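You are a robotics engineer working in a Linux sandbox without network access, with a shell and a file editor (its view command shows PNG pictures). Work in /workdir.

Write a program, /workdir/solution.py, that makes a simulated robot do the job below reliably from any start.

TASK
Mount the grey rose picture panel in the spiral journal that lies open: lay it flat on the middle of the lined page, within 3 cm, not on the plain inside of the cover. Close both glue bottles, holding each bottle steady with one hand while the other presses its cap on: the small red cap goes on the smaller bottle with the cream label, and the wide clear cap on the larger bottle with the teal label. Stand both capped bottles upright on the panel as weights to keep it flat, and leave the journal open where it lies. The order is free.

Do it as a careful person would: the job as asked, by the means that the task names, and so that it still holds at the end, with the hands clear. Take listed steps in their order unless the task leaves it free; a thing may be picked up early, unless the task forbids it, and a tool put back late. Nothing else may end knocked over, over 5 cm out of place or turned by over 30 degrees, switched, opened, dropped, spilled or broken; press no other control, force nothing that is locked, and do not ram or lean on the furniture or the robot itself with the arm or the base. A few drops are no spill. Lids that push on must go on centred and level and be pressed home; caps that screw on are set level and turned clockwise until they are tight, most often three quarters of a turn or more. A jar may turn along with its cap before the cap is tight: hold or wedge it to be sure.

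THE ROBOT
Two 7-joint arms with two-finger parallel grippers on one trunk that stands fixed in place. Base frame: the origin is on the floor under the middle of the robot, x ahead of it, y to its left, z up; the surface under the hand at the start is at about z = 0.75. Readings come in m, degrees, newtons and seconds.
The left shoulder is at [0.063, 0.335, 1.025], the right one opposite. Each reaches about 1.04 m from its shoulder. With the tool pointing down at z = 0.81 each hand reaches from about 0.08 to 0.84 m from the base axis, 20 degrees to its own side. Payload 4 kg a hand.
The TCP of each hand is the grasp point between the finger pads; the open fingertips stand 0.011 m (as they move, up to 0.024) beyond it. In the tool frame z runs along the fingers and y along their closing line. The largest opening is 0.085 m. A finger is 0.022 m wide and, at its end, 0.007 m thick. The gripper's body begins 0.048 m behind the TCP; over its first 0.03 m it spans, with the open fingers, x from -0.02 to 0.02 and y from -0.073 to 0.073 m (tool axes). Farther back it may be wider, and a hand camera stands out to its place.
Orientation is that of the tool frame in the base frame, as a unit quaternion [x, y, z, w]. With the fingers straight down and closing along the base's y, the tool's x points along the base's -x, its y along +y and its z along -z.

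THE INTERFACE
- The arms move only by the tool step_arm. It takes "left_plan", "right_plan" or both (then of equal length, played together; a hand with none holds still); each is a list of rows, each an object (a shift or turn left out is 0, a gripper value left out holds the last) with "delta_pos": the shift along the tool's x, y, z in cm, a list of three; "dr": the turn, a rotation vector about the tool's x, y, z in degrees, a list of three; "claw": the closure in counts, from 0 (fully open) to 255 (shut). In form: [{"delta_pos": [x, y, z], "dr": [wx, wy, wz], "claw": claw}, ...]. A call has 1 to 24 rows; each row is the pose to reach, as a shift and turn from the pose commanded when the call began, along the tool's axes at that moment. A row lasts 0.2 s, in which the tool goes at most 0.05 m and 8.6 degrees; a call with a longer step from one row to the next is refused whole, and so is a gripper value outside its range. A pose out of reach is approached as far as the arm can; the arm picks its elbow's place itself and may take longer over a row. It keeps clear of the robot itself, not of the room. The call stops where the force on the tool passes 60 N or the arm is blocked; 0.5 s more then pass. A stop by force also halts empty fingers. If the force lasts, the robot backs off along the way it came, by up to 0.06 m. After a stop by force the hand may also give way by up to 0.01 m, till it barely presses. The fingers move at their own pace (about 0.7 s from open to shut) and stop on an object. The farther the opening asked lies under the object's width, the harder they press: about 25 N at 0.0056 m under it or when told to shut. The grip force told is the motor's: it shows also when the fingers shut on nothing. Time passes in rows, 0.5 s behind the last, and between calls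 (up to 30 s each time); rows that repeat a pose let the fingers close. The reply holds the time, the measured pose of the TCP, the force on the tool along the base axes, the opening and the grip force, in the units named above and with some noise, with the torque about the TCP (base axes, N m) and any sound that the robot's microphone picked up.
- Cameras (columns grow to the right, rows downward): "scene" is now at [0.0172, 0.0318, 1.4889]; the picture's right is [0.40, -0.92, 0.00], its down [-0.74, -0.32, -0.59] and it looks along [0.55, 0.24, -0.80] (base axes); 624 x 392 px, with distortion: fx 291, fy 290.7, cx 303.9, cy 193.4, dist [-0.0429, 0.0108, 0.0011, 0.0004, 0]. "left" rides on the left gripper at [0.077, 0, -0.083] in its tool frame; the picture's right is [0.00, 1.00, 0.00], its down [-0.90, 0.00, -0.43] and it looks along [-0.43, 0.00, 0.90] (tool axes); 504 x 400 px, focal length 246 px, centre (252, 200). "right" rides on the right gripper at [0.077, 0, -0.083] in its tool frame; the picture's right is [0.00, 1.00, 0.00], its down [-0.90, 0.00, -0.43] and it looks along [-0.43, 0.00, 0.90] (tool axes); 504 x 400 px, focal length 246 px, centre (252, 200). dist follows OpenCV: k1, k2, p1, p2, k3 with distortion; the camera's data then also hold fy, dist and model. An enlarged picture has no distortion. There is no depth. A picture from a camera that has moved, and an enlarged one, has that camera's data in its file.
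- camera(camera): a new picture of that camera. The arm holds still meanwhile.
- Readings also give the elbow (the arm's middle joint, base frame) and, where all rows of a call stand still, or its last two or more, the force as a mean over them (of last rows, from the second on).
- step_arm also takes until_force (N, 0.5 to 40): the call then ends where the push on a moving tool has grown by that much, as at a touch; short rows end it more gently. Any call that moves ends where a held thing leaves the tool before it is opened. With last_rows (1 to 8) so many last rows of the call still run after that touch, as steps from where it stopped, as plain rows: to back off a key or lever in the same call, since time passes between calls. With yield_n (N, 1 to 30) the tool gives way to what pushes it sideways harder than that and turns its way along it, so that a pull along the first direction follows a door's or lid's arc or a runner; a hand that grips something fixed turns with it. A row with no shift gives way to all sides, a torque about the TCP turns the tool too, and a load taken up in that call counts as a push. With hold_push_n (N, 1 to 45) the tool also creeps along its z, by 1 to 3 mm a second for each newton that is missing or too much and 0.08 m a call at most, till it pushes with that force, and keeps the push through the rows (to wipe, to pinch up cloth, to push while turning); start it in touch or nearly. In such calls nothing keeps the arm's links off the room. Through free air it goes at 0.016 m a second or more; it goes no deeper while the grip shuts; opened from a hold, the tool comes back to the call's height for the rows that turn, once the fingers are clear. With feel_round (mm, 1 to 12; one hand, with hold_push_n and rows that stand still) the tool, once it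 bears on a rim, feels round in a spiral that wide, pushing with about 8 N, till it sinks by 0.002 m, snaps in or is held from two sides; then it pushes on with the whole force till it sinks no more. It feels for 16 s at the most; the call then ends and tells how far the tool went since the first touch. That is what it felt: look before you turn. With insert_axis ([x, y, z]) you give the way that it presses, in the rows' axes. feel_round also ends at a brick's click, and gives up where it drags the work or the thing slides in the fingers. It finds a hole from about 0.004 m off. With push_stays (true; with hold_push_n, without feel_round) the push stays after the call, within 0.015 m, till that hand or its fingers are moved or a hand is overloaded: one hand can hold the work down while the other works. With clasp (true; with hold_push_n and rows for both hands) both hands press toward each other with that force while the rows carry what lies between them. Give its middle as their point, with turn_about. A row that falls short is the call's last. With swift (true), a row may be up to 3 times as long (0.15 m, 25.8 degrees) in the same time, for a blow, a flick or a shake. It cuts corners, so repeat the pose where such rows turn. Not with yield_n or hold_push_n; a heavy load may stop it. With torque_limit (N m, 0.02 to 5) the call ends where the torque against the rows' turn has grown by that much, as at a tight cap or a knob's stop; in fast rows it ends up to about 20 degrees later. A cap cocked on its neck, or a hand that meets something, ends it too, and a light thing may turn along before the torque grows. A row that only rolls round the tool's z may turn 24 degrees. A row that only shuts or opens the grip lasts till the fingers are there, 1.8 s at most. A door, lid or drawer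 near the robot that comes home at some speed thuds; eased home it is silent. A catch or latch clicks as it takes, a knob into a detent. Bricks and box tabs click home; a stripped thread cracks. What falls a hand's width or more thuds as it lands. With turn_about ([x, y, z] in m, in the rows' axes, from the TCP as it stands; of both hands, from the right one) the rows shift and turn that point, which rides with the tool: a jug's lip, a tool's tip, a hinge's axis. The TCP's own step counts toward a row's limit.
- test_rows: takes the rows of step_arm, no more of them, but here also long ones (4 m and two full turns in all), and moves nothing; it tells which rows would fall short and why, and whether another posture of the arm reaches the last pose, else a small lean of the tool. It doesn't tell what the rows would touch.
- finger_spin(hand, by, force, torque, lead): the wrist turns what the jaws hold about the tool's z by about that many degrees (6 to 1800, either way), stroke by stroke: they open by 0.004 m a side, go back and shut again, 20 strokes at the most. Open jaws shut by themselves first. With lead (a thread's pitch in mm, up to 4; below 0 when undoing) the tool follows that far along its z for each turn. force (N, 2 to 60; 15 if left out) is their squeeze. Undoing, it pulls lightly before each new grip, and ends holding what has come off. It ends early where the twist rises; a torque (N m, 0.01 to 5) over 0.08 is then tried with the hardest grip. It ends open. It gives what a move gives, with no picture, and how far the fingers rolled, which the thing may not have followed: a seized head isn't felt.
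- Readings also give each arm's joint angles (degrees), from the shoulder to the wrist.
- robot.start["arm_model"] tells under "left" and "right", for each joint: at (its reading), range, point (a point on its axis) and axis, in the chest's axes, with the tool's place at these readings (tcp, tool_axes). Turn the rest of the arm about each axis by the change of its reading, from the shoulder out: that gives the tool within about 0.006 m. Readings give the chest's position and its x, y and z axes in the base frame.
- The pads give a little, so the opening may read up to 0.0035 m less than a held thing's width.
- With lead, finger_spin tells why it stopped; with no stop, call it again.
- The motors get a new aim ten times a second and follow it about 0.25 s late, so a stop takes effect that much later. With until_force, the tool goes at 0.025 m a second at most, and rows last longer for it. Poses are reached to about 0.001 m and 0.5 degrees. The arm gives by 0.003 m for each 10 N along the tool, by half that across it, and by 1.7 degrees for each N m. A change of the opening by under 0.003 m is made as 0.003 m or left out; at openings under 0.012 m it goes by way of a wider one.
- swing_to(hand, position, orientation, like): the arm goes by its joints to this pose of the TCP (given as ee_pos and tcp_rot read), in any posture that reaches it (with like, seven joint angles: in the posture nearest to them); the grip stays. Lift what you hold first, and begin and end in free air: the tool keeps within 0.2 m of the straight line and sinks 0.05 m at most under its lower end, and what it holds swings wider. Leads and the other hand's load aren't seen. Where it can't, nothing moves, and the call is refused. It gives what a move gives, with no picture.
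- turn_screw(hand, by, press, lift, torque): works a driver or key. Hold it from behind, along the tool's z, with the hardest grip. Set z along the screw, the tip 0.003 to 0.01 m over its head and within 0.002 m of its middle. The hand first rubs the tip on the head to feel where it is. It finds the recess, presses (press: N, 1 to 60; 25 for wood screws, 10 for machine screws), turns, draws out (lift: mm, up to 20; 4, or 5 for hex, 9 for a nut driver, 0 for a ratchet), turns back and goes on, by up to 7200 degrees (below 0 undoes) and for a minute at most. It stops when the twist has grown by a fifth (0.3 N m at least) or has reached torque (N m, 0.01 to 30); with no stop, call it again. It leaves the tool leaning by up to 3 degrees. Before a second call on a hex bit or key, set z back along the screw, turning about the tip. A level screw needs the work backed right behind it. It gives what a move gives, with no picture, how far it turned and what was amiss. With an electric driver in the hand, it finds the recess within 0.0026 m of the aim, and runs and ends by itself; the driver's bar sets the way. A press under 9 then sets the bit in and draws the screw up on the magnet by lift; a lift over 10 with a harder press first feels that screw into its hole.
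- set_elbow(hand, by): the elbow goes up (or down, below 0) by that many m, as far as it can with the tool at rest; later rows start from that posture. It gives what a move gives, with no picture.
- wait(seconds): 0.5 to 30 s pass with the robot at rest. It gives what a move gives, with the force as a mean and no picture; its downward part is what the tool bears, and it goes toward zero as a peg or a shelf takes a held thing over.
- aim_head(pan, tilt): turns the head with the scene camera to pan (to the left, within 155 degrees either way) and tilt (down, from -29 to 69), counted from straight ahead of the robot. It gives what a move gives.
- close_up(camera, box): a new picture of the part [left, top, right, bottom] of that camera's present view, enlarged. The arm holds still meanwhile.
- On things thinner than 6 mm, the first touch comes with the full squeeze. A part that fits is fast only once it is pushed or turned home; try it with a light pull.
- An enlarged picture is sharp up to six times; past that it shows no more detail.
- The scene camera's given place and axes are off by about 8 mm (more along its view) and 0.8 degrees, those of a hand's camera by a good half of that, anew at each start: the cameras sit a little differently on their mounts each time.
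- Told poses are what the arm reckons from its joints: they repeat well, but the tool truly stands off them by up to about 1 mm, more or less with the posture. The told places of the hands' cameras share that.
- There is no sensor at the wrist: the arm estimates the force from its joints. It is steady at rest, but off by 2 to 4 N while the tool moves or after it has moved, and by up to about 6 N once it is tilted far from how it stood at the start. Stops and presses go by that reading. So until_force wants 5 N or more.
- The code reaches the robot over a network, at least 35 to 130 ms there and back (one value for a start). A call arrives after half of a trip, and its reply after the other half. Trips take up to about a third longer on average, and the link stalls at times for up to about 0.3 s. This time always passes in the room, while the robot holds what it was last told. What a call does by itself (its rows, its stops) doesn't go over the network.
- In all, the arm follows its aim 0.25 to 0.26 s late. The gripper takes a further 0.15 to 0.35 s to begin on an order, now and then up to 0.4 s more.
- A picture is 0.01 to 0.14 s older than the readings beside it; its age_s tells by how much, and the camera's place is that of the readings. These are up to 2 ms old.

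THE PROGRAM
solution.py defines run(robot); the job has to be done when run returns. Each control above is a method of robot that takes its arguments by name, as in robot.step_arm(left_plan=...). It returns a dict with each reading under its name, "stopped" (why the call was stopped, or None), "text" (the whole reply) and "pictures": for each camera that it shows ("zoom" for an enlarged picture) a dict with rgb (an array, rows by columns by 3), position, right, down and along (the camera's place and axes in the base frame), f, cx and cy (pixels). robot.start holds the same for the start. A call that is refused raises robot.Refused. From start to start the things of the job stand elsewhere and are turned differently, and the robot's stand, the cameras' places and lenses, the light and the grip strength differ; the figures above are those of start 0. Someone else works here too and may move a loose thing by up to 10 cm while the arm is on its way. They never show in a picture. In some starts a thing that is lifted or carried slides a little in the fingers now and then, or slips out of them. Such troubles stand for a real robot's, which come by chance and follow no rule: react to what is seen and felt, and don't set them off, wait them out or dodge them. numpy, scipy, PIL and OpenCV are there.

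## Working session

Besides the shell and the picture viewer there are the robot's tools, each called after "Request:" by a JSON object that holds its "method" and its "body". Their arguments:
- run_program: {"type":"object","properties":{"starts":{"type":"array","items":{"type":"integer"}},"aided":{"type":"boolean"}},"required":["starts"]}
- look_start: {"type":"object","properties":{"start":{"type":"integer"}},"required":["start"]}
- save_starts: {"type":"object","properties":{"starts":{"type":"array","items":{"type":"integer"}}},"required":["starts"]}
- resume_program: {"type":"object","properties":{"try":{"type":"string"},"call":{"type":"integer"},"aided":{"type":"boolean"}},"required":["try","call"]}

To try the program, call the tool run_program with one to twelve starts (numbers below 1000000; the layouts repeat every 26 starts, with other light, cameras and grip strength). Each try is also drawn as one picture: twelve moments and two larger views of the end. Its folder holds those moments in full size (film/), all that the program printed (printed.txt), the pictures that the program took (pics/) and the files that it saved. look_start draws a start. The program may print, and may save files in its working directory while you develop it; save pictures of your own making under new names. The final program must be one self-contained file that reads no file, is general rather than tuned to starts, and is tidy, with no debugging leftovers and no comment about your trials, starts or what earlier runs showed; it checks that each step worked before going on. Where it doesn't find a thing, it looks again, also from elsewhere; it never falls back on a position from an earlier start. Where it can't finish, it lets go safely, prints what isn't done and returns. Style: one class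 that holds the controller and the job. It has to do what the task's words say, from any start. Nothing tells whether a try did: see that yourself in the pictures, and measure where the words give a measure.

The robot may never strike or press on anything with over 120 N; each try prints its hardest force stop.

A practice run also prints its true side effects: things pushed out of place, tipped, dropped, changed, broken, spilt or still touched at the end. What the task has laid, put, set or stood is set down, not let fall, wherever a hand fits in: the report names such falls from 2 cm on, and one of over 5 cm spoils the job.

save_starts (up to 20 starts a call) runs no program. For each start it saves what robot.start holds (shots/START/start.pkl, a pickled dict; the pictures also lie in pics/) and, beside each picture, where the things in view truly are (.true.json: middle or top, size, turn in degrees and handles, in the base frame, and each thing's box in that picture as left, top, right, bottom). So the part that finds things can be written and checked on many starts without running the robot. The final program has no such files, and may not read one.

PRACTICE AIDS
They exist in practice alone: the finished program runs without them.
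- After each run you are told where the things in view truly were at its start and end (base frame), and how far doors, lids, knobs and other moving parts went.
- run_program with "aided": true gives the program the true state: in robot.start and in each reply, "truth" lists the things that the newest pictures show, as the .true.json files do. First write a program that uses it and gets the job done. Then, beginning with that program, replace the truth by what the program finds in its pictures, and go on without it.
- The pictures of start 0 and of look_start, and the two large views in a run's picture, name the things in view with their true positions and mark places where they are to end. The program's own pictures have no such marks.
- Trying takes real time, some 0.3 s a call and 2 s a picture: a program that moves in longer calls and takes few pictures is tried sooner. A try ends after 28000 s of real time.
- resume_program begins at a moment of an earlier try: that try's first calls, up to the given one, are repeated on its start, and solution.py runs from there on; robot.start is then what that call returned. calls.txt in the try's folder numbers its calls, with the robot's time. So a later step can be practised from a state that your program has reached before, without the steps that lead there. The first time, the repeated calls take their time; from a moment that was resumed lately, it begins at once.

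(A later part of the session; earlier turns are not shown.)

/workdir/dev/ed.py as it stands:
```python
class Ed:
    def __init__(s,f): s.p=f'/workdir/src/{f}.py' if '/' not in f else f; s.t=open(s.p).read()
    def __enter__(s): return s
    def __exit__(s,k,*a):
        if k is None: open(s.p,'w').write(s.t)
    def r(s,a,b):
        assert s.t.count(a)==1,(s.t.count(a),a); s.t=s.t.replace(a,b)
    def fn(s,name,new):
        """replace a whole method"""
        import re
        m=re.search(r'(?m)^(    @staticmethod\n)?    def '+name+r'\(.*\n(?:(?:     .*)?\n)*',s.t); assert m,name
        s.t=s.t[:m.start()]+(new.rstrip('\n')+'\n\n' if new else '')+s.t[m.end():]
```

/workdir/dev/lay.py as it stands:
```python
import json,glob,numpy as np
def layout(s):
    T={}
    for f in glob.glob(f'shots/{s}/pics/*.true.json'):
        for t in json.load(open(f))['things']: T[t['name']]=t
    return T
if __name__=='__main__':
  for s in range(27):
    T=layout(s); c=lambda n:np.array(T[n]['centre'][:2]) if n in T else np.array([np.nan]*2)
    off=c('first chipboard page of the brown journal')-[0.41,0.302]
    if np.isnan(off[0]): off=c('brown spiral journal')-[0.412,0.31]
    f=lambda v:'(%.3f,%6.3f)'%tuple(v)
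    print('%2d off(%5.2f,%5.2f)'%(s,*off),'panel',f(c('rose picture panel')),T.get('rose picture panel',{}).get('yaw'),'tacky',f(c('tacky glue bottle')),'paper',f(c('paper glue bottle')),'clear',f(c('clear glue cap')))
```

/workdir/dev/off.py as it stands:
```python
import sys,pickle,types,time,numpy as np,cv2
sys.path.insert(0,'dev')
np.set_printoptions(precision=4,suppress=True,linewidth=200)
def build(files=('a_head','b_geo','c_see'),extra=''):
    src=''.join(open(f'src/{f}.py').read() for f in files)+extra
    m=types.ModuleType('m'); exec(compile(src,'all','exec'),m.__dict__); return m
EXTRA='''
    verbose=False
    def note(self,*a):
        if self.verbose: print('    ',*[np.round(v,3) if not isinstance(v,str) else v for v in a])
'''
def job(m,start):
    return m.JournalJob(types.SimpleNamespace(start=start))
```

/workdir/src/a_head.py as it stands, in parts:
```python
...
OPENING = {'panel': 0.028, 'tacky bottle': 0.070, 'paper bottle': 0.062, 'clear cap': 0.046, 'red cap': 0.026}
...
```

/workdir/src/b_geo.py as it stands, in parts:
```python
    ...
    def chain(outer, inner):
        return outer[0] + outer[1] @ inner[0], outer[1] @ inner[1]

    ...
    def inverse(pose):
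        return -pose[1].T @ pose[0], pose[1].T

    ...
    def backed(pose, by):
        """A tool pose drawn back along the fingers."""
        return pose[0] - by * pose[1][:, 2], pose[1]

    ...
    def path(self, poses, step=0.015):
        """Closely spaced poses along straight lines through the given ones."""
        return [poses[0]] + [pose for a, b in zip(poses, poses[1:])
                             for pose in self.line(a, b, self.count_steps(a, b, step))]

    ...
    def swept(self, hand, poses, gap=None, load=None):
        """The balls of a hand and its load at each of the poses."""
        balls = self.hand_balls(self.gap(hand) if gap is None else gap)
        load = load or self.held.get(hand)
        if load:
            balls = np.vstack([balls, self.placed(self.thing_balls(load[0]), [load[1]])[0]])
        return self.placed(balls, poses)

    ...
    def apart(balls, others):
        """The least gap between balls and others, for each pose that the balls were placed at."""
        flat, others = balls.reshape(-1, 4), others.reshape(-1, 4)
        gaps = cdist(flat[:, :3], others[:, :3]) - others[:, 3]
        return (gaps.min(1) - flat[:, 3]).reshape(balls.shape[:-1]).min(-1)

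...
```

```bash
cd /workdir && sed -n 272,368p src/d_job.py; cat dev/mock.py
```

```text
        """
        frame = self.panel_frame()
        facing = -90 if self.bearing(frame[1][:, 0]) > -20 else 90
        press = np.array([0, 0.02, self.fingertip(0.066)]), self.tool(facing)
        side = max(frame[0][1], goal[0][1] + 0.003 * self.span(frame, goal)[1])
        corner = np.array([goal[0][0], side, frame[0][2]]), frame[1]
        return [self.chain(pose, press) for pose in (frame, corner, goal)]

    def drag_panel(self, hand, goal):
        """Draws the panel toward a goal under two fingertips, and looks how far it has followed them."""
        for _ in range(3):
            way = self.drag_poses(goal)
            load = ('panel', self.chain(self.inverse(way[0]), self.panel_frame()))
            self.make_room(self.swept(hand, self.path(way), 0.066, load))
            if self.span(self.pose(hand), way[0])[1] > 60:
                self.go_home(hand)
            self.set_gap(hand, 0.066)
            self.travel(hand, self.raised(way[0], 0.17))
            if self.span(self.things['panel'], self.look_again(hand, 'panel'))[0] < 0.015:
                break
        first, *way = self.drag_poses(goal)
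        height = 0.024 if self.off_journal(first[0]) < PANEL_HALF[0] + 0.02 else 0.012
        self.travel(hand, self.raised(first, height))
        if not self.touch(hand, height, 5):
            raise Trouble('the fingertips did not meet the panel')
        self.call('step_arm', **{hand + '_plan': [{}] * 3}, hold_push_n=9)
        for position, turn in way:
            self.move(hand, (np.r_[position[:2], self.pose(hand)[0][2]], turn), 0.008, hold_push_n=9)
        self.things['panel'] = goal
        self.move(hand, self.raised(self.pose(hand), 0.02), 0.01)
        self.move(hand, self.raised(self.pose(hand), 0.15))
        self.look_again(hand, 'panel')

    def edge_place(self):
        """The panel's pose with a long side over the desk's right edge."""
        x = np.clip(0.41, self.desk[0] + 0.1, self.desk[0] + 0.18)
        return np.array([x, self.desk[1] + PANEL_HALF[1] - 0.037, TABLE + 0.001]), np.eye(3)

    def overhangs(self):
        offset, turn = self.chain(self.inverse(self.edge_place()), self.panel_frame())
        self.note('overhang', 1000 * offset, self.bearing(turn[:, 0]))
        return abs(offset[0]) < 0.03 and offset[1] < 0.011 and abs(self.bearing(turn[:, 0])) < 14

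    def panel_grasp(self, centre, turn):
        """Fingers level with the desk's top, one over and one under the panel's overhanging side."""
        pinch = np.r_[(centre - (PANEL_HALF[1] - 0.02) * turn[:, 1])[:2], TABLE + 0.0005]
        for skew in range(2, 26, 4):
            grasp = self.backed((pinch, self.tool(self.bearing(turn[:, 1]) - skew, 90, 90)), self.fingertip(0))
            if self.in_reach('right', grasp) and self.in_reach('right', self.backed(grasp, 0.05)):
                return grasp
        raise Trouble('the panel is out of reach at the edge')

    def laying_pose(self, in_hand):
        """The tool's pose when the panel slopes down to the page with its far side in place."""
        slope = self.page[1] @ self.turned([1, 0, 0], -35)
        far = self.page[0] + PANEL_HALF[1] * self.page[1][:, 1] + 0.0025 * UP
        return self.chain((far - PANEL_HALF[1] * slope[:, 1], slope), self.inverse(in_hand))

    def carrying_poses(self, frame):
        """The grasp on the panel where it overhangs, and the ends of its way over the desk to the page."""
        grasp = self.panel_grasp(*frame)
        above = self.raised(self.laying_pose(self.chain(self.inverse(grasp), frame)), 0.028)
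        return grasp, (np.r_[grasp[0][:2], above[0][2]], above[1]), above

    def bring_to_edge(self):
        """Clears the panel's whole way of bottles and draws it part way over the desk's edge."""
        goal = self.edge_place()
        grasp, *way = self.carrying_poses(goal)
        self.make_room(self.swept('right', self.path([*way, self.raised(way[-1], -0.028)]), 0.017,
                                  ('panel', self.chain(self.inverse(grasp), goal))))
        for _ in range(5):
            if self.overhangs():
                return
            self.drag_panel('right', goal)
        raise Trouble('the panel did not come to overhang the edge')

    def lay_panel(self):
        """Takes the overhanging panel by its faces, slopes it onto the page and draws the fingers out."""
        hand, toward = 'right', self.page[1][:, 1]
        self.things['panel'] = self.panel_frame()
        grasp, lifted, above = self.carrying_poses(self.things['panel'])
        self.go_home(hand)
        self.set_gap(hand, OPENING['panel'])
        steep = self.turned(grasp[1][:, 0] * np.sign(np.cross(grasp[1][:, 0], grasp[1][:, 2])[2]), -45) @ grasp[1]
        self.travel(hand, (self.backed(grasp, 0.08)[0] + 0.11 * UP, steep))
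        self.move(hand, self.backed(grasp, 0.05))
        self.move(hand, grasp, 0.015)
        self.grip(hand, 'panel')
        self.move(hand, self.raised(grasp, 0.03), 0.01)
        self.travel(hand, lifted, low=True)
        self.travel(hand, above, low=True)
        self.move(hand, self.raised(above, -0.028), 0.006)
        del self.held[hand]
        self.set_gap(hand, 0.0168)
        turn = above[1]
        under = turn[:, 1] * -np.sign(turn[2, 1])
        tip = self.page[0] - (PANEL_HALF[1] - 0.013) * toward + 0.004 * UP
import sys; sys.path.insert(0,'dev')
from off import *
from lay import layout
import traceback
from scipy.spatial.transform import Rotation as Rot
m=build(('a_head','b_geo','c_see','d_job')); JJ=m.JournalJob; UP=m.UP
class Refused(Exception): pass
class Mock(JJ):
    verbose=False
    def __init__(s,n,seed=None):
        st=pickle.load(open(f'shots/{n}/start.pkl','rb')); st.pop('pictures')
        JJ.__init__(s,types.SimpleNamespace(start=st,Refused=Refused)); s.state=dict(st); s.notes=[]; s.t=0; s.high=0
        T=layout(n); c=lambda k,z:np.r_[T[k]['centre'][:2],z]
        off=c('clear glue cap',0)-[0.52,0.15,0]; s.off=off; I=np.eye(3)
        ax=s.turned(UP,-77)@[np.cos(0.1),0,-np.sin(0.1)]
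        s.W={'panel':(c('rose picture panel',0.751),I),'tacky bottle':(c('tacky glue bottle',0.75),I),'paper bottle':(c('paper glue bottle',0.75),I),'clear cap':(c('clear glue cap',0.75),I),'red cap':(off+[0.811,0.241,0.759],s.along(ax))}
        if seed is not None:
            rng=np.random.default_rng(seed); k=list(s.W)[rng.integers(5)]
            for _ in range(100):
                p=s.W[k][0]+s.turned(UP,rng.uniform(0,360))[:,0]*rng.uniform(0.04,0.1); r=p-off; mg=0.07 if k=='panel' else 0.025
                if r[0]>0.26+mg and r[0]<0.88 and r[1]>-0.38+mg and not(r[0]<0.54+mg and r[1]>0.2-mg) and all(np.linalg.norm((p-q[0])[:2])>(0.11 if 'panel' in (k,o) else 0.06) for o,q in s.W.items() if o!=k):
                    s.W[k]=(p,s.W[k][1]); s.notes.append('moved %s %s'%(k,np.round(p[:2],2))); break
        s.things=dict(s.W)
    def note(s,*a):
        if s.verbose: print('    ',*[np.round(v,3) if not isinstance(v,str) else v for v in a])
        if a[0] in('park','station'): s.notes.append(' '.join(str(np.round(v,2)) if not isinstance(v,str) else v for v in a))
        if a[0]=='way' and a[1] in s.held and s.held[a[1]][0] in ('panel',*m.CAP_OF) and a[2]>3: s.notes.append('HIGH '+s.held[a[1]][0])
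    def checkpoint(s,*a): pass
    def debug_trouble(s): s.notes.append('TROUBLE '+traceback.format_exc().split('\n')[-2][-60:]); (s.verbose and traceback.print_exc()); raise KeyboardInterrupt
    def prepare(s):
        for h in m.SIDE: s.setp(h,s.lookout(h,m.HOME)); s.state[h+'_joint angles']=m.POSTURES['down']
    def setp(s,h,p): s.state[h+'_ee_pos']=p[0]; s.state[h+'_tcp_rot']=Rot.from_matrix(p[1]).as_quat()
    def call(s,c,**kw):
        s.state['stopped']=None; s.state['text']=''; kw.get('until_force')==14 and s.closed.add(s.held['right'][0])
        if c=='swing_to': s.t+=8; s.state[kw['hand']+'_joint angles']=kw['like']; s.setp(kw['hand'],(np.array(kw['position']),Rot.from_quat(kw['orientation']).as_matrix()))
        if c=='step_arm':
            for h in m.SIDE:
                if h+'_plan' in kw:
                    r=kw[h+'_plan'][-1]; s.t+=0.2*len(kw[h+'_plan'])+0.6; d=np.array(r.get('delta_pos',[0,0,0]))/100
                    if 'until_force' in kw: d=d*(1-0.012/max(np.linalg.norm(d),0.012)); s.state['stopped']='as was asked'
                    s.setp(h,s.chain(s.pose(h),(d,Rot.from_rotvec(r.get('dr',[0,0,0]),degrees=True).as_matrix())))
                    if 'claw' in r: s.state[h+'_finger_gap']=float(np.interp(r['claw'],[0,60,110,150,170,205,255],[0.0853,0.0656,0.0484,0.035,0.028,0.0168,0.04 if h=='right' and s.pose(h)[0][2]>0.78 else 0.013]))
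        return s.state
    def raise_elbow(s,h): pass
    def shift_cap(s,c):
        g=s.shifting_grasp(c)[0]; d=s.lying_grasp(c,g[1])[1] if g else 0; JJ.shift_cap(s,c); s.notes.append('shift d%.1f %s %.0f'%(d*1000,np.round(s.things[c][0][:2],2),s.bearing(s.things[c][1][:,2])))
    def look(s,*a): return None
    def check_red_cap(s): pass
    def lost(s,h): return False
    def look_again(s,h,n): return s.things[n]
    def lay_panel(s):
        JJ.lay_panel(s); s.things['panel']=s.raised(s.page,0.001)
    def survey(s):
        for h in m.SIDE: s.go_home(h)
        o=s.off; s.page=(o+[0.41,0.302,m.PAGE],s.turned(UP,-12)); s.desk=o[:2]+[0.28,-0.38]; s.lamp=o+[0.98,0.165,0.76]
        P=s.area(0.004,0.75); r=P-o; x,y=r[...,0],r[...,1]; box=lambda a,b,c,d:(x>a)&(x<b)&(y>c)&(y<d)
        occ=box(0.57,1,0.21,1)|box(0.57,0.62,-0.36,0.005)|box(0.68,0.72,-0.11,-0.06)|box(0.775,0.93,-0.26,-0.05)|(np.hypot(x-0.98,y-0.165)<0.085)|box(0.28,0.54,0.21,0.55)
        for k,p in s.things.items(): occ|=np.hypot(*(P-p[0])[...,:2].transpose(2,0,1))<(0.08 if k=='panel' else 0.03)
        occ[0]=occ[:,0]=True; s.bare=cv2.distanceTransform((~occ).astype(np.uint8),cv2.DIST_L2,5)*0.004
if __name__=='__main__':
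    Mock.verbose=len(sys.argv)>3; import io,contextlib
    for n in eval(sys.argv[1]):
      for seed in eval(sys.argv[2]):
        J=Mock(n,None if seed is None else 100*n+seed); t0=time.time()
        try:
            with contextlib.redirect_stdout(sys.stdout if Mock.verbose else io.StringIO()): J.run()
        except KeyboardInterrupt: pass
        if seed is None or J.undone() or any(k in ' '.join(J.notes) for k in('HIGH','SWING')): print(n,seed,'OK' if not J.undone() else 'FAIL','t%.0f cpu%.1f'%(J.t,time.time()-t0),'; '.join(J.notes))
```

```bash
cd /workdir && cat src/c_see.py
```

```text
    # ------------------------------------------------------------------ pictures

    def view(self, hand, picture):
        """A hand camera's picture with its true pose, and with the hand itself blanked out."""
        told = np.column_stack([picture['right'], picture['down'], picture['along']])
        turn = told @ CAMERA_AXES.T
        tool = (picture['position'] - turn @ CAMERA_AT, turn)
        eye, axes = self.chain(tool, self.mount.get(hand, (CAMERA_AT, CAMERA_AXES)))
        rgb = cv2.GaussianBlur(np.asarray(picture['rgb'], np.float32), (0, 0), 0.7)
        view = {'hand': hand, 'eye': eye, 'axes': axes, 'f': picture['f'], 'tool': tool, 'whole': rgb,
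                'centre': np.array([picture['cx'], picture['cy']])}
        half = self.gap(hand) / 2
        tip = self.fingertip(2 * half) - 0.002
        hidden = np.zeros(rgb.shape[:2], np.uint8)
        parts = [list(product((0.0, 0.034), (-0.045, 0.045), (-0.037, -0.075)))]
        for side in (-1, 1):
            pad = (side * (half - 0.0005), side * (half + 0.012))
            parts.append(list(product((-0.012, 0.012), pad, (tip, tip - 0.04))))
            parts.append(list(product((-0.015, 0.015), pad, (tip - 0.032,)))
                         + list(product((-0.02, 0.02), (side * 0.012, side * 0.078), (-0.062,)))
                         + list(product((-0.015, 0.015), (side * (0.05 + 0.6 * half),), (tip - 0.048,))))
        for part in parts:
            corners = self.project(view, tool[0] + np.array(part) @ turn.T)
            cv2.fillConvexPoly(hidden, cv2.convexHull(corners.astype(np.int32)), 1)
        view['rgb'] = np.where(hidden[..., None] > 0, np.float32(np.nan), rgb)
        return view

    def look(self, hand, at=None, size=None):
        """Takes a picture; with a point and a size, an enlarged one of that much around the point."""
        if at is None:
            return self.view(hand, self.call('camera', camera=hand)['pictures'][hand])
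        f, centre, (height, width) = self.lens[hand]
        eye, axes = self.chain(self.pose(hand), self.mount[hand])
        middle = self.project({'eye': eye, 'axes': axes, 'f': f, 'centre': centre}, at)
        half = np.clip(size / 2 * f / np.linalg.norm(at - eye), 36, height / 2)
        half = half * np.array([width / height, 1])
        middle = np.clip(middle, half, [width, height] - half)
        box = [int(v) for v in (*(middle - half), *(middle + half))]
        return self.view(hand, self.call('close_up', camera=hand, box=box)['pictures']['zoom'])

    @staticmethod
    def project(view, points):
        seen = (np.asarray(points) - view['eye']) @ view['axes']
        return view['centre'] + view['f'] * seen[..., :2] / np.maximum(seen[..., 2:], 1e-3)

    def probe(self, view, points):
        """The colours that a view shows at points in space; NaN where it shows nothing."""
        pixels = (self.project(view, points) - 0.5).astype(np.float32).reshape(-1, 2)
        padded = np.resize(np.clip(pixels, -9, 9999), (len(pixels) // 1024 + 1, 1024, 2))
        colours = cv2.remap(view['rgb'], padded, None, cv2.INTER_LINEAR,
                            borderMode=cv2.BORDER_CONSTANT, borderValue=(np.nan,) * 3)
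        return colours.reshape(-1, 3)[:len(pixels)].reshape(np.shape(points))

    @staticmethod
    def grid(xs, ys, z):
        return np.stack(np.broadcast_arrays(xs[:, None], ys[None, :], z), -1)

    @staticmethod
    def mean(values, axis=None, least=1, empty=0.0):
        """Mean of the values that were seen, or `empty` where there are fewer than `least`."""
        count = np.isfinite(values).sum(axis)
        return np.where(count >= least, np.nansum(values, axis) / np.maximum(count, 1), empty)

    @staticmethod
    def tone(colours, kind):
        """One number for each colour, high for that kind of colour."""
        r, g, b = np.moveaxis(colours, -1, 0)
        if kind == 'pale':
            return b
        if kind == 'light':
            return g
        if kind == 'red':
            return np.maximum(r - g - np.abs(g - b), 0)
        if kind == 'redness':
            return 255 * np.maximum(r - g - np.abs(g - b), 0) / (r + 20)
        if kind == 'teal':
            return (np.minimum(g, b) - r) / (g + 20)
        if kind == 'green':
            return (g - np.maximum(r, b)) / (g + 20)
        wood = (g > 0.48 * r) & (g < 0.82 * r) & (b < 0.72 * g) & (r > 25)
        return np.where(np.isnan(r), np.nan, wood)

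    def contrast(self, view, inner, outer, kind):
        a, b = (self.tone(self.probe(view, points), kind) for points in (inner, outer))
        return (a - b) / (a + b + 20)

    # ------------------------------------------------------------------ shapes and their fit

    def outline(self, name, eye, spacing=0.0015):
        """Points and outward normals of a round thing's outline from an eye, in its own frame."""
        heights, radii = self.profile(name)
        facing = np.arctan2(eye[1], eye[0])
        points, tangents = [], []

        def ring(height, radius, angle):
            return np.stack(np.broadcast_arrays(radius * np.cos(angle), radius * np.sin(angle), height), -1)

        for height, radius in zip(heights, radii):
            angles = facing + np.linspace(0, 2 * np.pi, 2 * int(np.pi * radius / spacing) + 4, endpoint=False)
            points.append(ring(height, radius, angles))
            tangents.append(ring(0.0, 1.0, angles + np.pi / 2))
        for h0, h1, r0, r1 in zip(heights, heights[1:], radii, radii[1:]):
            slope = (r1 - r0) / (h1 - h0)
            cosine = (r0 + slope * (eye[2] - h0)) / max(np.hypot(*eye[:2]), 1e-6)
            along = np.arange(h0 + spacing / 2, h1, spacing)
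            for side in (-1, 1) if abs(cosine) < 1 else ():
                angle = facing + side * np.arccos(cosine)
                points.append(ring(along, r0 + slope * (along - h0), angle))
                tangents.append(ring(np.ones_like(along), slope, angle))
        points = np.vstack(points)
        rays = self.unit(points - eye)
        normals = self.unit(np.cross(np.vstack(tangents), rays))
        normals *= np.sign(np.sum(normals * (points - [0, 0, 1] * points), 1) + 1e-12)[:, None]
        depth = np.linspace(-1, 1, 161)[:, None] * heights[-1]
        beside = (points + 0.0003 * normals)[:, None] + depth * rays[:, None]
        covered = np.hypot(beside[..., 0], beside[..., 1]) < np.interp(beside[..., 2], heights, radii, 0, 0)
        shown = ~covered.any(1)
        if name == 'paper bottle' and name in self.capped:   # its red cap is not pale like the rest
            shown &= points[:, 2] <= SEAT_HEIGHT[name]
        return points[shown], normals[shown]

    @staticmethod
    def frame_edges(half, sides=range(4), share=0.85):
        """Points and outward normals along sides (+x, +y, -x, -y) of a flat rectangle."""
        points, normals = [], []
        for side in sides:
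            normal = np.roll([1.0, 0.0], side % 2) * (1 if side < 2 else -1)
            for t in np.linspace(-share, share, 20):
                points.append([*((normal + t * normal[::-1]) * half), 0.0])
                normals.append([*normal, 0.0])
        return np.array(points), np.array(normals)

    def fit(self, views, edges, pose, spread, kind, reaches, noise=1.0, slack=0.0003):
        """Moves a pose until the edges of its shape lie on edges in the pictures.

        edges(eye) gives points and normals in the shape's frame; the tone falls along the normals.
        spread is the doubt in the shift and the turn, noise that in the pictures and slack that in the shape.
        Returns the pose and the share of edges met.
        """
        spread = np.maximum(spread, 1e-7)

        def placed(x):
            return pose[0] + x[:3], Rotation.from_rotvec(x[3:]).as_matrix() @ pose[1]

        def misses(x):
            origin, turn = placed(x)
            return np.concatenate([np.sum((self.project(view, origin + local @ turn.T) - found) * across, 1)
                                   for view, local, found, across in targets])

        x = np.zeros(6)
        for reach in reaches:
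            origin, turn = placed(x)
            steps = np.linspace(-reach, reach, 25)
            targets, shown = [], 0
            for view in views:
                local, normals = edges(turn.T @ (view['eye'] - origin))
                lines = origin + (local[:, None] + steps[:, None] * normals[:, None]) @ turn.T
                tones = self.tone(self.probe(view, lines), kind)
                seen = np.isfinite(tones).all(1)
                if not seen.any():
                    continue
                local, lines, tones = local[seen], lines[seen], tones[seen]
                fall = np.maximum(-np.gradient(cv2.blur(tones, (3, 1)), axis=1), 0)
                peak = np.argmax(fall * (1 - 0.6 * (steps / reach) ** 2), 1)
                rows = np.arange(len(peak))
                weight = np.maximum(fall - 0.5 * fall[rows, peak, None], 0) + 1e-9
                weight *= np.abs(np.arange(25) - peak[:, None]) <= 5
                pixels = self.project(view, lines)
                found = np.sum(weight[..., None] * pixels, 1) / weight.sum(1)[:, None]
                before, after = tones[rows, np.maximum(peak - 6, 0)], tones[rows, np.minimum(peak + 6, 24)]
                real = (before - after) / (before + after + 20) > 0.03
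                span = pixels[:, -1] - pixels[:, 0]
                tolerance = noise * max(0.7, slack * view['f'] / np.linalg.norm(view['eye'] - origin))
                targets.append((view, local[real], found[real], self.unit(span)[real] / tolerance))
                shown += len(local)
            if sum(len(target[1]) for target in targets) < 12:
                return pose, 0.0
            x = least_squares(lambda v: np.r_[misses(v), v / spread], x, x_scale=spread, loss='soft_l1').x
        return placed(x), np.sum(np.abs(misses(x)) < 1.5) / shown

    def fit_round(self, views, name, pose, doubt, reaches):
        """Fits a bottle or cap, which may shift over the desk and, where it lies, turn on it."""
        kind = 'red' if name == 'red cap' else 'pale'
        spacing = self.profile(name)[0][-1] / 50
        spread = np.array([doubt, doubt, 0, 0, 0, 0 if self.upright(pose) else 0.25])
        return self.fit(views, lambda eye: self.outline(name, eye, spacing), pose, spread, kind, reaches,
                        slack=0.0006 if name in CAP_OF else 0.0003)

    def calibrate(self, hand, picture):
        """Finds how a camera sits on its mount from the grey sides of the open finger pads."""
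        view = self.view(hand, picture)
        view['rgb'] = view['whole']
        self.lens[hand] = (view['f'], view['centre'], view['rgb'].shape[:2])
        corners = np.array([[0.0444, -0.0268], [0.0443, 0.0079], [0.0496, 0.0079], [0.0497, -0.0268]])
        borders = [(0, 1, 0.06, 0.94, 16, (-1, 0)), (3, 2, 0.06, 0.7, 12, (1, 0)), (0, 3, 0.2, 0.8, 8, (0, -1))]
        points, normals, groups = [], [], []
        for side, (group, (a, b, first, last, count, normal)) in product((-1, 1), enumerate(borders)):
            for t in np.linspace(first, last, count):
                y, z = corners[a] + t * (corners[b] - corners[a])
                points.append([0.011, side * y, z] - CAMERA_AT)
                normals.append([0, side * normal[0], normal[1]])
                groups.append(group)
        points, normals, groups, turn = np.array(points), np.array(normals, float), np.array(groups), view['tool'][1]
        shifts = np.array(list(product(np.arange(-0.018, 0.0181, 0.0012), repeat=3)))
        spots = view['eye'] + (shifts[:, None] + points[::2]) @ turn.T
        step = 0.0012 * normals[::2] @ turn.T
        contrast = np.clip(self.contrast(view, spots - step, spots + step, 'light'), -0.15, 0.25)
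        best = shifts[np.argmax(sum(self.mean(contrast[:, groups[::2] == k], 1) for k in range(3)))]
        (origin, fitted), share = self.fit([view], lambda eye: (points, normals), (view['eye'] + turn @ best, turn),
                                           np.repeat([0.004, 0.004], 3), 'light', (0.002, 0.0012, 0.0012))
        if share > 0.6:
            self.mount[hand] = (CAMERA_AT + fitted.T @ (view['eye'] - origin), fitted.T @ turn @ CAMERA_AXES)
        return share > 0.6

    # ------------------------------------------------------------------ finding things

    def area(self, step, z, near=None, within=0.14):
        """A grid over the desk's part that the arms reach, or around a point."""
        low, high = (self.desk, (1.0, 0.56)) if near is None else (near[:2] - within, near[:2] + within)
        return self.grid(np.arange(low[0], high[0], step), np.arange(low[1], high[1], step), z)

    @staticmethod
    def peaks(spots, scores, count, apart):
        """The best spots, each some way from the better ones."""
        scores, chosen = np.array(scores, float), []
        while len(chosen) < count and len(scores) and scores.max() > 0:
            chosen.append(int(np.argmax(scores)))
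            scores[np.linalg.norm(spots - spots[chosen[-1]], axis=1) < apart] = 0
        return chosen

    def outline_score(self, views, name, feet, width):
        """How well a pale round thing that stood at each of the feet would stand out in the views."""
        scores = np.full((len(views), len(feet)), np.nan)
        cells = np.unique(np.floor(feet / 0.05), axis=0, return_inverse=True)[1].ravel()
        for (k, view), cell in product(enumerate(views), np.unique(cells)):
            here = feet[cells == cell]
            if np.isnan(self.probe(view, here + 0.01 * UP)).all():
                continue
            points, normals = self.outline(name, view['eye'] - here.mean(0), 0.005)
            spots = here[:, None] + points
            contrast = self.contrast(view, spots - width * normals, spots + width * normals, 'pale')
            scores[k, cells == cell] = self.mean(np.clip(contrast, -0.1, 0.25) * 4, 1, 0.6 * len(points), np.nan)
        return np.nansum(scores, 0) / np.maximum(np.isfinite(scores).sum(0), min(len(views), 1.6))

    def tones(self, views, points, kind):
        """Each view's tone at points; brightness is counted in units of the red of that view's wood."""
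        scales = [self.exposure(view) if kind in ('pale', 'red') else 1 for view in views]
        return np.array([self.tone(self.probe(view, points), kind) / scale for view, scale in zip(views, scales)])

    def shows(self, views, points, kind):
        """The mean tone at points over the views that show them."""
        return self.mean(self.tones(views, points, kind), 0, empty=np.nan)

    def exposure(self, view):
        if 'exposure' not in view:
            colours = view['rgb'][::4, ::4].reshape(-1, 3)
            wood = colours[self.tone(colours, 'wood') == 1]
            view['exposure'] = np.clip(np.median(wood[:, 0]), 55, 140) if len(wood) > 200 else 95.0
        return view['exposure']

    def settle(self, views, name, guess, width):
        """Fits a pale round thing from a guess. Returns its pose and how well it fits each view on its own."""
< truncated lines 263-288 >
... radii.max())
        pale = np.clip(np.nan_to_num(np.fmin.reduce(self.tones(views, spots, 'pale'))), 0, 0.8).astype(np.float32)
        offsets = self.grid(*[np.arange(-42, 43) * step] * 2, 0.0)
        turns, scores = [self.turned(UP, bearing) @ self.along([1, 0, 0]) for bearing in range(0, 360, 10)], []
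        for turn in turns:
            _, across, along = np.moveaxis(offsets @ turn + middle * UP, -1, 0)
            beyond = np.maximum(-along, along - heights[-1])
            outside = np.maximum(np.abs(across) - np.interp(along, heights, radii), beyond)
            scores.append(self.stand_out(pale, outside, 5 * step).ravel())
        scores, spots, found = np.array(scores), spots.reshape(-1, 3), []
        for k, about in product(self.peaks(spots, scores.max(0), 10, 0.025), (0, 18)):
            turn = turns[np.argmax(scores[:, k]) - about]
            found.append(self.settle(views, name, (spots[k] - middle * turn[:, 2], turn), 0.003))
            self.note('toppled', name, found[-1][0][0], found[-1][0][1][:, 2], scores[:, k].max(), found[-1][1])
        pose, quality = max(found, key=lambda pair: pair[1], default=(None, 0))
        return pose if quality > 0.5 else None

    def find_bottle(self, views, name, near=None):
        """The pose of an upright bottle, told from other things by its outline, its solid body and its label."""
        top, radius = np.array([PROFILES[name][-1][0], PROFILES[name][1][1]]) / 1000
        feet = self.area(0.003, TABLE, near).reshape(-1, 3)
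        feet = feet[self.off_journal(feet) > 0]
        for share in (0.55, 0.7):
            feet = feet[self.shows(views, feet + share * top * UP, 'pale') > 0.5]
        feet = feet[self.shows(views, feet + 0.75 * top * UP, 'wood') < 0.2]
        body = np.array([self.turned(UP, angle) @ [0.75 * radius, 0, 0.62 * top] for angle in range(0, 360, 30)])
        best, best_score = None, 0.32 if near is None else 0.2
        for pose, score in self.candidates(views, name, feet, 0.003):
            label, shoulder = (self.teal_share(views, name, pose, band) for band in ((0.11, 0.35), (0.6, 0.78)))
            labelled = (label > 0.25) == (name == 'tacky bottle') and shoulder < 0.25
            solid = self.mean(self.tones(views, pose[0] + body, 'wood'), empty=1.0) < 0.12
            self.note('bottle', name, pose[0], score, labelled, solid)
            if labelled and solid and score > best_score:
                best, best_score = pose, score
        return best

    def find_on_journal(self, views, name):
        """The pose of a capped bottle that stands on the journal, where only its coloured part stands out."""
        kind, least, bottom, top, radius = MARK[name]
        feet = self.area(0.002, PAGE + 0.001, self.page[0] + PAGE_HALF[1] * self.page[1][:, 1], 0.18)
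        feet = feet[self.off_journal(feet) < 0]
        inside = list(product((-0.7, 0, 0.7), np.linspace(bottom + 0.003, top - 0.003, 4)))
        outside = [*product((-1, 1), (bottom, top)), (0, bottom - 0.006), (0, top + 0.006)]
        scores = []
        for view in views:
            facing = self.unit((view['eye'] - feet) * [1, 1, 0])
            across = np.cross(UP, facing)
            points = [radius * (side * across + np.sqrt(1 - side ** 2) * facing) + z * UP for side, z in inside]
            points += [(radius + 0.004) * side * across + radius * (not side) * facing + z * UP for side, z in outside]
            tones = self.tone(self.probe(view, feet + np.array(points)), kind)
            steep = self.unit(view['eye'] - feet)[:, 2] > np.cos(np.radians(14))
            coloured = np.where(np.isnan(tones) | steep, np.nan, tones > least)
            scores.append(coloured[:len(inside)].mean(0) - 0.5 * coloured[len(inside):].mean(0))
        scores = np.nansum(scores, 0) / np.maximum(np.isfinite(scores).sum(0), min(len(views), 1.4))
        self.note('on journal', name, scores.max())
        return (feet[scores >= scores.max() - 0.03].mean(0), np.eye(3)) if scores.max() > 0.22 else None

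    def teal_share(self, views, name, pose, band):
        """How much of a bottle looks teal, where it faces the cameras, between two shares of its height."""
        heights, radii = self.profile(name)
        levels = np.linspace(*band, 8)[:, None] * PROFILES[name][-1][0] / 1000
        radius, tones = np.interp(levels, heights, radii), []
        for view in views:
            toward = pose[1].T @ (view['eye'] - pose[0])
            angles = np.arctan2(toward[1], toward[0]) + np.radians(np.arange(-50, 51, 10))
            wall = np.stack(np.broadcast_arrays(radius * np.cos(angles), radius * np.sin(angles), levels), -1)
            tones.append(self.tone(self.probe(view, pose[0] + wall @ pose[1].T), 'teal'))
        return float(self.mean(np.where(np.isnan(tones), np.nan, np.array(tones) > 0.04)))

    def find_clear_cap(self, views, near=None):
        """The pose of the clear cap where it stands on its mouth."""
        feet = self.area(0.002, TABLE, near).reshape(-1, 3)
        pale = self.shows(views, feet + 0.016 * UP, 'pale')
        feet = feet[(pale > 0.45) & (pale < 1.7) & (np.linalg.norm(feet - SHOULDER['left'], axis=1) < 0.93)]
        around = [self.unit(np.array([x, y, 0.0])) for x, y in product((-1, 0, 1), repeat=2) if x or y]
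        wood = self.shows(views, feet[:, None] + 0.034 * np.array(around), 'wood')
        found = self.candidates(views, 'clear cap', feet[self.mean(wood, 1) > 0.3], 0.002)
        pose, score = max(found, key=lambda pair: pair[1], default=(None, 0))
        return pose if score > (0.54 if near is None else 0.4) else None

    def lying_red_cap(self, middle, way):
        """The pose of the red cap when it lies about a point with its tip that way."""
        way = self.unit(way * [1, 1, 0])
        return np.r_[(middle - 0.0126 * way)[:2], TABLE + 0.009], self.along(self.unit(way - 0.1 * UP))

    def red_blobs(self, view, near):
        """The middles and long axes of red patches on the desk that have a cap's size and show whole."""
        step = 0.001
        spots = self.area(step, TABLE + 0.008, near)
        redness = self.tone(self.probe(view, spots), 'redness')
        _, labels, stats, _ = cv2.connectedComponentsWithStats((redness > 92).astype(np.uint8))
        cut = cv2.dilate(np.isnan(redness).astype(np.uint8), np.ones((5, 5), np.uint8)) > 0
        for label in np.flatnonzero(np.abs(stats[:, cv2.CC_STAT_AREA] * step ** 2 - 4.7e-4) < 3.3e-4):
            blob = spots[labels == label]
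            _, sizes, axes = np.linalg.svd(blob - blob.mean(0), full_matrices=False)
            if 0.004 < sizes[0] / np.sqrt(len(blob)) < 0.0125 and not cut[labels == label].any():
                yield blob.mean(0), axes[0]

    def red_fill(self, view, pose):
        """How much more of the red cap's outline has red just inside it than just outside."""
        points, normals = self.outline('red cap', pose[1].T @ (view['eye'] - pose[0]))
        inner, outer = (self.tone(self.probe(view, pose[0] + (points + by * normals) @ pose[1].T), 'redness')
                        for by in (-0.0015, 0.003))
        return self.mean(np.where(np.isnan(inner + outer), np.nan, 1.0 * (inner > 75) - (outer > 92)), empty=np.nan)

    def find_red_cap(self, views, near=None):
        """The pose of the red cap's mouth, its z toward the tip, where it lies on its side or stands."""
        best, best_score = None, 0.35
        for view in views:
            alike = [other for other in views if other['hand'] == view['hand']]
            for middle, way in self.red_blobs(view, near):
                ray = view['eye'] - middle
                standing = (middle + 0.005 * ray / ray[2] - 0.013 * UP, np.eye(3))
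                for guess in (self.lying_red_cap(middle, way), self.lying_red_cap(middle, -way), standing):
                    pose, share = self.fit_round(alike, 'red cap', guess, 0.01, (0.004, 0.002, 0.0015))
                    score = share * self.mean(np.array([self.red_fill(other, pose) for other in alike]))
                    self.note('red', view['hand'], pose[0], pose[1][:, 2], share, score)
                    if score > best_score:
                        best, best_score = pose, score
        return best

    def closer_red_cap(self, pose):
        """Tells from an enlarged picture which end of the lying red cap is its mouth."""
        middle = pose[0] + 0.0126 * pose[1][:, 2]
        views = [self.look('left', middle, 0.1)]
        fits = [self.fit_round(views, 'red cap', self.lying_red_cap(middle, side * pose[1][:, 2]), 0.01,
                               (0.004, 0.002, 0.0015)) for side in (1, -1)]
        self.note('closer', fits[0][1], fits[1][1])
        closer, share = max(fits, key=lambda fit: fit[1])
        return closer if share > 0.5 else pose

    def find_panel(self, views, near=None, level=TABLE):
        """The panel's pose, x along its length: a white band round a darker field with a pink rose."""
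        spots = self.area(0.003, level + 0.001, near)
        rose = cv2.blur(np.nan_to_num(self.shows(views, spots, 'red')), (7, 7))
        pale = cv2.blur(np.nan_to_num(self.shows(views, spots, 'pale')), (7, 7))
        centres = spots[(rose > 0.12) & (pale > 0.5) & ((self.off_journal(spots) < 0) == (level == PAGE))]
        band, normals = self.frame_edges((0.054, 0.0435))
        band, normals = band[::2], normals[::2]
        best, best_score = None, 0.3
        for yaw in np.arange(0, 180, 4) if len(centres) else ():
            turn = self.turned(UP, yaw)
            white = centres[:, None] + band @ turn.T
            contrast = self.mean(np.array([self.contrast(view, white, white - 0.012 * normals @ turn.T, 'light')
                                           for view in views]), 0, empty=np.nan)
            sides = self.mean(np.clip(contrast, -0.1, 0.3).reshape(len(centres), 4, -1) / 0.3, 2, 3)
            scores = np.sort(sides, 1)[:, :3].mean(1)
            if scores.max() > best_score:
                best, best_score = (centres[np.argmax(scores)], turn), scores.max()
        if best is None:
            return None
        inner, inward = self.frame_edges((0.051, 0.0405))
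        outer, outward = self.frame_edges((0.06, 0.051), (1, 3))
        edges = (np.vstack([inner, outer]), np.vstack([-inward, outward])) if level == TABLE else (inner, -inward)
        pose, share = self.fit(views, lambda eye: edges, best, np.array([0.01, 0.01, 0, 0, 0, 0.1]), 'light',
                               (0.005, 0.003), noise=2.0)
        self.note('panel', best[0], best_score, share)
        return pose if share > 0.6 else None

    def find_page(self, views):
        """The lined page's pose: that half of the open journal's white oblong which shows ruling.

        Where glare hides the ruling it is the right half, since a front cover opens to the left.
        """
        step = 0.006
        spots = self.area(step, PAGE, np.array([0.5, 0.1]), 0.6)
        pale = np.clip(np.nan_to_num(self.shows(views, spots, 'pale')), 0, 1.2).astype(np.float32)
        offsets = self.grid(*[np.arange(-35, 36) * step] * 2, 0.0)
        best, best_score = None, 0.5
        for yaw in range(0, 180, 3):
            turn = self.turned(UP, yaw)
            outside = np.max(np.abs(offsets @ turn)[..., :2] - [PAGE_HALF[0], 2 * PAGE_HALF[1]], -1)
            scores = self.stand_out(pale, outside, 0.02)
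            if scores.max() > best_score:
                best, best_score = (spots[np.unravel_index(np.argmax(scores), scores.shape)], turn), scores.max()
        if best is None:
            return None
        halves = [self.chain(best, ([0, -side * PAGE_HALF[1], 0], np.diag([side, side, 1]))) for side in (1, -1)]
        ruling = [max(self.ruling(view, half) for view in views) + 0.3 * half[1][1, 1] for half in halves]
        edges = self.frame_edges(PAGE_HALF, (0, 2, 3))
        pose, share = self.fit(views, lambda eye: edges, halves[np.argmax(ruling)],
                               np.array([0.02, 0.02, 0, 0, 0, 0.1]), 'pale', (0.016, 0.008, 0.004), noise=2.0)
        self.note('page', best_score, ruling, share)
        return pose if share > 0.5 else None

    def ruling(self, view, page):
        """How strongly a half of the journal shows fine lines that run toward the spiral."""
        local = self.grid(np.arange(-0.07, 0.07, 0.0004), np.arange(-0.045, 0.045, 0.002), 0.0)
        shade = self.mean(self.tone(self.probe(view, page[0] + local @ page[1].T), 'pale'), 1, empty=np.nan)
        shade = shade[np.isfinite(shade)].astype(np.float32)[None]
        return float(np.median(np.abs(shade - cv2.blur(shade, (25, 1))))) if shade.size > 200 else 0.0

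    def find_edge(self, views, start, way, length):
        """How far from a point on the desk its edge lies that way: the first long, straight change of colour."""
        across = np.arange(0, 0.5, 0.001)
        along = np.linspace(-length / 2, length / 2, 60)
        lines = start + across[:, None, None] * way + along[:, None] * np.cross(UP, way)
        change = []
        for view in views:
            colours = np.log(self.probe(view, lines) + 10)
            change.append(np.linalg.norm(colours[6:] - colours[:-6], axis=2))
        change = self.mean(np.array(change), 0, empty=np.nan)
        change = np.where(np.isfinite(change).sum(1) > 30, np.nanpercentile(
            np.where(np.isfinite(change).any(1)[:, None], change, 0), 35, axis=1), 0)
        first = np.flatnonzero(change > max(0.12, 3 * np.median(change[:100])))
        self.note('edge', np.median(change[:100]), change[first[0]:first[0] + 12].max() if len(first) else change.max())
        if not len(first):
            return None
        weight = change[first[0]:first[0] + 12]
        weight = np.maximum(weight - 0.6 * weight.max(), 0)
        return float(np.average(across[first[0] + 3:][:len(weight)], weights=weight))

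    def find_lamp(self, views):
        """The middle of the desk lamp's round green foot."""
        step = 0.005
        spots = self.area(step, TABLE + 0.01, np.array([0.6, 0.0]), 0.6)
        green = (np.nan_to_num(self.shows(views, spots, 'green')) > 0.03).astype(np.float32)
        disc = cv2.getStructuringElement(cv2.MORPH_ELLIPSE, (2 * round(0.085 / step) + 1,) * 2)
        scores = cv2.filter2D(green, -1, disc / disc.sum(), borderType=cv2.BORDER_CONSTANT)
        self.note('lamp', scores.max())
        return spots[np.unravel_index(np.argmax(scores), scores.shape)] if scores.max() > 0.3 else None

    def map_desk(self, views):
        """Notes for each cell of the desk how far it is from anything that is not bare wood."""
        spots = self.area(0.004, TABLE)
        wood = np.nan_to_num(self.shows(views, spots, 'wood')) > 0.3
        wood[0], wood[:, 0] = False, False
        wood = cv2.morphologyEx(wood.astype(np.uint8), cv2.MORPH_OPEN, np.ones((2, 2), np.uint8))
        self.bare = cv2.distanceTransform(wood, cv2.DIST_L2, 5) * 0.004
```

```bash
cd /workdir && sed -n 258,292p src/c_see.py; python3 dev/mock.py '[10]' '[None]' v | tail -30
```

```text
            view['exposure'] = np.clip(np.median(wood[:, 0]), 55, 140) if len(wood) > 200 else 95.0
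        return view['exposure']

    def settle(self, views, name, guess, width):
        """Fits a pale round thing from a guess. Returns its pose and how well it fits each view on its own."""
        reaches = np.array([1.8, 1.1, 0.8]) * width
        pose = self.fit_round(views, name, guess, 0.01, reaches[:2])[0]
        axis = pose[0] + np.outer([0, 0.5, 1], self.profile(name)[0][-1] * pose[1][:, 2])
        shares = [self.fit_round([view], name, pose, 0.005, reaches)[1] for view in views
                  if np.isfinite(self.probe(view, axis)).mean() > 0.5]
        self.note('candidate', name, pose[0], pose[1][:, 2], shares)
        return pose, self.mean(np.array(shares)) ** 2

    def candidates(self, views, name, feet, width):
        """The likeliest poses of a pale round thing that stands at one of the feet, each with its score."""
        scores = self.outline_score(views, name, feet, width) if len(feet) else []
        for k in self.peaks(feet, scores, 5, 7 * width):
            pose, quality = self.settle(views, name, (feet[k], np.eye(3)), width)
            yield pose, scores[k] * quality

    @staticmethod
    def stand_out(tones, outside, rim):
        """How much brighter than its rim a shape is at each cell of a map. outside is below 0 within the shape."""
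        inner, around = outside < 0, (outside >= 0) & (outside < rim)
        return cv2.filter2D(tones, -1, inner / inner.sum() - around / around.sum(), borderType=cv2.BORDER_CONSTANT)

    def find_toppled(self, views, name):
        """The pose of a bottle or of the clear cap where it lies on its side on the desk."""
        heights, radii = self.profile(name)
        middle, step = 0.36 * heights[-1], radii.max() / 8
        spots = self.area(step, TABLE + radii.max())
        pale = np.clip(np.nan_to_num(np.fmin.reduce(self.tones(views, spots, 'pale'))), 0, 0.8).astype(np.float32)
        offsets = self.grid(*[np.arange(-42, 43) * step] * 2, 0.0)
        turns, scores = [self.turned(UP, bearing) @ self.along([1, 0, 0]) for bearing in range(0, 360, 10)], []
        for turn in turns:
     way right 3
     way right 3
     grip panel 13.0 [-10.198  -0.5    55.285]
     way right 2
     way right 3
     way right 3
     way right 3
     grip tacky bottle 40.0 [-62.02    0.     25.573]
     station [ 0.486 -0.064  0.75 ] 70
     way right 3
     down tacky bottle [0. 0. 0.]
     way right 2
     grip tacky bottle 40.0 [-62.02    0.     25.573]
     way left 3
     grip clear cap 13.0 [ 0.   0.  41.4]
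     way left 2
     touch [  0.   0. 108.]
     press [  0.   0. 104.] [0. 0. 0.]
     way left 2
     way right 2
     down tacky bottle [ 0.  0. -0.]
     way right 2
     way left 3
     grip red cap 13.0 [14.7    0.    16.234]
     way left 2
     way left 3
     way right 2
     grip paper bottle 40.0 [-50.743   0.     21.469]
Trouble: no room or reach to take the red cap
10 None FAIL t194 cpu0.5 station [ 0.49 -0.06  0.75] 70; shift d5.4 [0.63 0.06] -90; TROUBLE m.Trouble: no room or reach to take the red capTraceback (most recent call last):
  File "all", line 181, in attempt
  File "all", line 1574, in run
  File "all", line 1508, in next_step
  File "all", line 1444, in close_bottle
  File "all", line 1347, in take_cap
  File "all", line 1082, in reach_for
m.Trouble: no room or reach to take the red cap
```

```bash
cd /workdir && cat > /tmp/e.py <<'EOF'
import sys; sys.path.insert(0,'dev')
from ed import Ed
with Ed('d_job') as e:
    e.r("""            fetching = self.apart(self.swept('left', [fetch, self.backed(fetch, 0.1)], OPENING[cap]),
                                  self.swept('right', [self.holding(name, foot, bearing)]))
""","""            grasp = self.holding(name, foot, bearing)
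            holding = self.swept('right', [grasp], load=(name, self.chain(self.inverse(grasp), (foot, np.eye(3)))))
            fetching = self.apart(self.swept('left', [fetch, self.backed(fetch, 0.1)], OPENING[cap]), holding)
""")
EOF
python3 /tmp/e.py && python3 dev/mock.py 'range(26)' '[None]' && python3 dev/mock.py 'range(26)' 'range(3)'
```

```text
0 None OK t264 cpu0.3 station [0.54 0.04 0.75] 70; shift d4.6 [0.68 0.16] -90; station [0.6  0.07 0.75] 80
1 None OK t295 cpu0.3 park paper bottle; station [ 0.54 -0.01  0.75] 70; shift d4.6 [0.63 0.11] -90; station [0.57 0.02 0.75] 70
2 None OK t247 cpu0.3 shift d4.6 [0.68 0.11] -90; station [0.6  0.02 0.75] 70
3 None OK t323 cpu0.4 park tacky bottle; park paper bottle; station [0.49 0.04 0.75] 70; shift d5.4 [0.63 0.16] -90; station [0.55 0.07 0.75] 70
4 None OK t301 cpu0.3 park paper bottle; station [ 0.54 -0.01  0.75] 70; shift d4.6 [0.63 0.11] -90; station [0.57 0.02 0.75] 70
5 None OK t267 cpu0.5 station [0.51 0.07 0.75] 70; shift d4.6 [0.73 0.16] -90; station [0.65 0.07 0.75] 80
6 None OK t266 cpu0.3 station [0.54 0.04 0.75] 70; shift d4.6 [0.68 0.16] -90; station [0.6  0.07 0.75] 80
7 None OK t267 cpu0.3 station [0.59 0.04 0.75] 55; shift d4.6 [0.73 0.16] -90; station [0.65 0.07 0.75] 80
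8 None OK t270 cpu0.3 station [ 0.54 -0.01  0.75] 70; shift d4.6 [0.68 0.11] -90; station [0.6  0.02 0.75] 70
9 None OK t301 cpu0.6 park paper bottle; station [ 0.54 -0.08  0.75] 70; shift d4.6 [0.68 0.06] -90; station [ 0.62 -0.03  0.75] 70
10 None OK t268 cpu0.5 station [ 0.49 -0.06  0.75] 70; shift d5.4 [0.63 0.06] -90; station [ 0.55 -0.02  0.75] 70
11 None OK t301 cpu0.4 park paper bottle; station [ 0.49 -0.01  0.75] 70; shift d5.4 [0.58 0.11] -90; station [0.52 0.02 0.75] 70
12 None OK t268 cpu0.3 station [ 0.49 -0.01  0.75] 70; shift d5.4 [0.63 0.11] -90; station [0.57 0.02 0.75] 70
13 None OK t255 cpu0.3 station [ 0.59 -0.01  0.75] 55; shift d4.6 [0.6  0.11] -90; station [0.68 0.   0.75] 80
14 None OK t264 cpu0.3 station [ 0.54 -0.03  0.75] 70; shift d4.6 [0.68 0.11] -90; station [0.62 0.   0.75] 70
15 None OK t267 cpu0.3 station [ 0.54 -0.01  0.75] 70; shift d4.6 [0.71 0.11] -90; station [0.6  0.   0.75] 70
16 None OK t268 cpu0.3 station [ 0.54 -0.01  0.75] 70; shift d4.6 [0.68 0.11] -90; station [0.6  0.02 0.75] 70
17 None OK t298 cpu0.3 park paper bottle; station [ 0.54 -0.01  0.75] 70; shift d4.6 [0.7  0.11] -90; station [0.58 0.03 0.75] 70
18 None OK t275 cpu0.3 park paper bottle; station [ 0.54 -0.06  0.75] 70; shift d4.6 [0.68 0.06] -90; station [ 0.62 -0.03  0.75] 70
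19 None OK t270 cpu0.3 station [0.46 0.   0.75] 85; shift d4.6 [0.68 0.11] -90; station [0.6  0.02 0.75] 70
20 None OK t265 cpu0.3 station [ 0.54 -0.01  0.75] 70; shift d4.6 [0.65 0.11] -90; station [0.58 0.02 0.75] 70
21 None OK t250 cpu0.3 shift d5.4 [0.63 0.16] -90; station [0.55 0.07 0.75] 70
22 None OK t257 cpu0.3 station [ 0.49 -0.01  0.75] 70; shift d5.4 [0.69 0.11] -90; station [0.55 0.02 0.75] 70
23 None OK t261 cpu0.3 station [ 0.54 -0.01  0.75] 70; shift d4.6 [0.68 0.11] -90; station [0.6  0.02 0.75] 70
24 None OK t261 cpu0.3 station [0.54 0.04 0.75] 70; shift d4.6 [0.68 0.16] -90; station [0.62 0.05 0.75] 80
25 None OK t283 cpu0.3 park paper bottle; station [ 0.49 -0.01  0.75] 70; shift d5.4 [0.58 0.11] -90; station [0.52 0.02 0.75] 70
```

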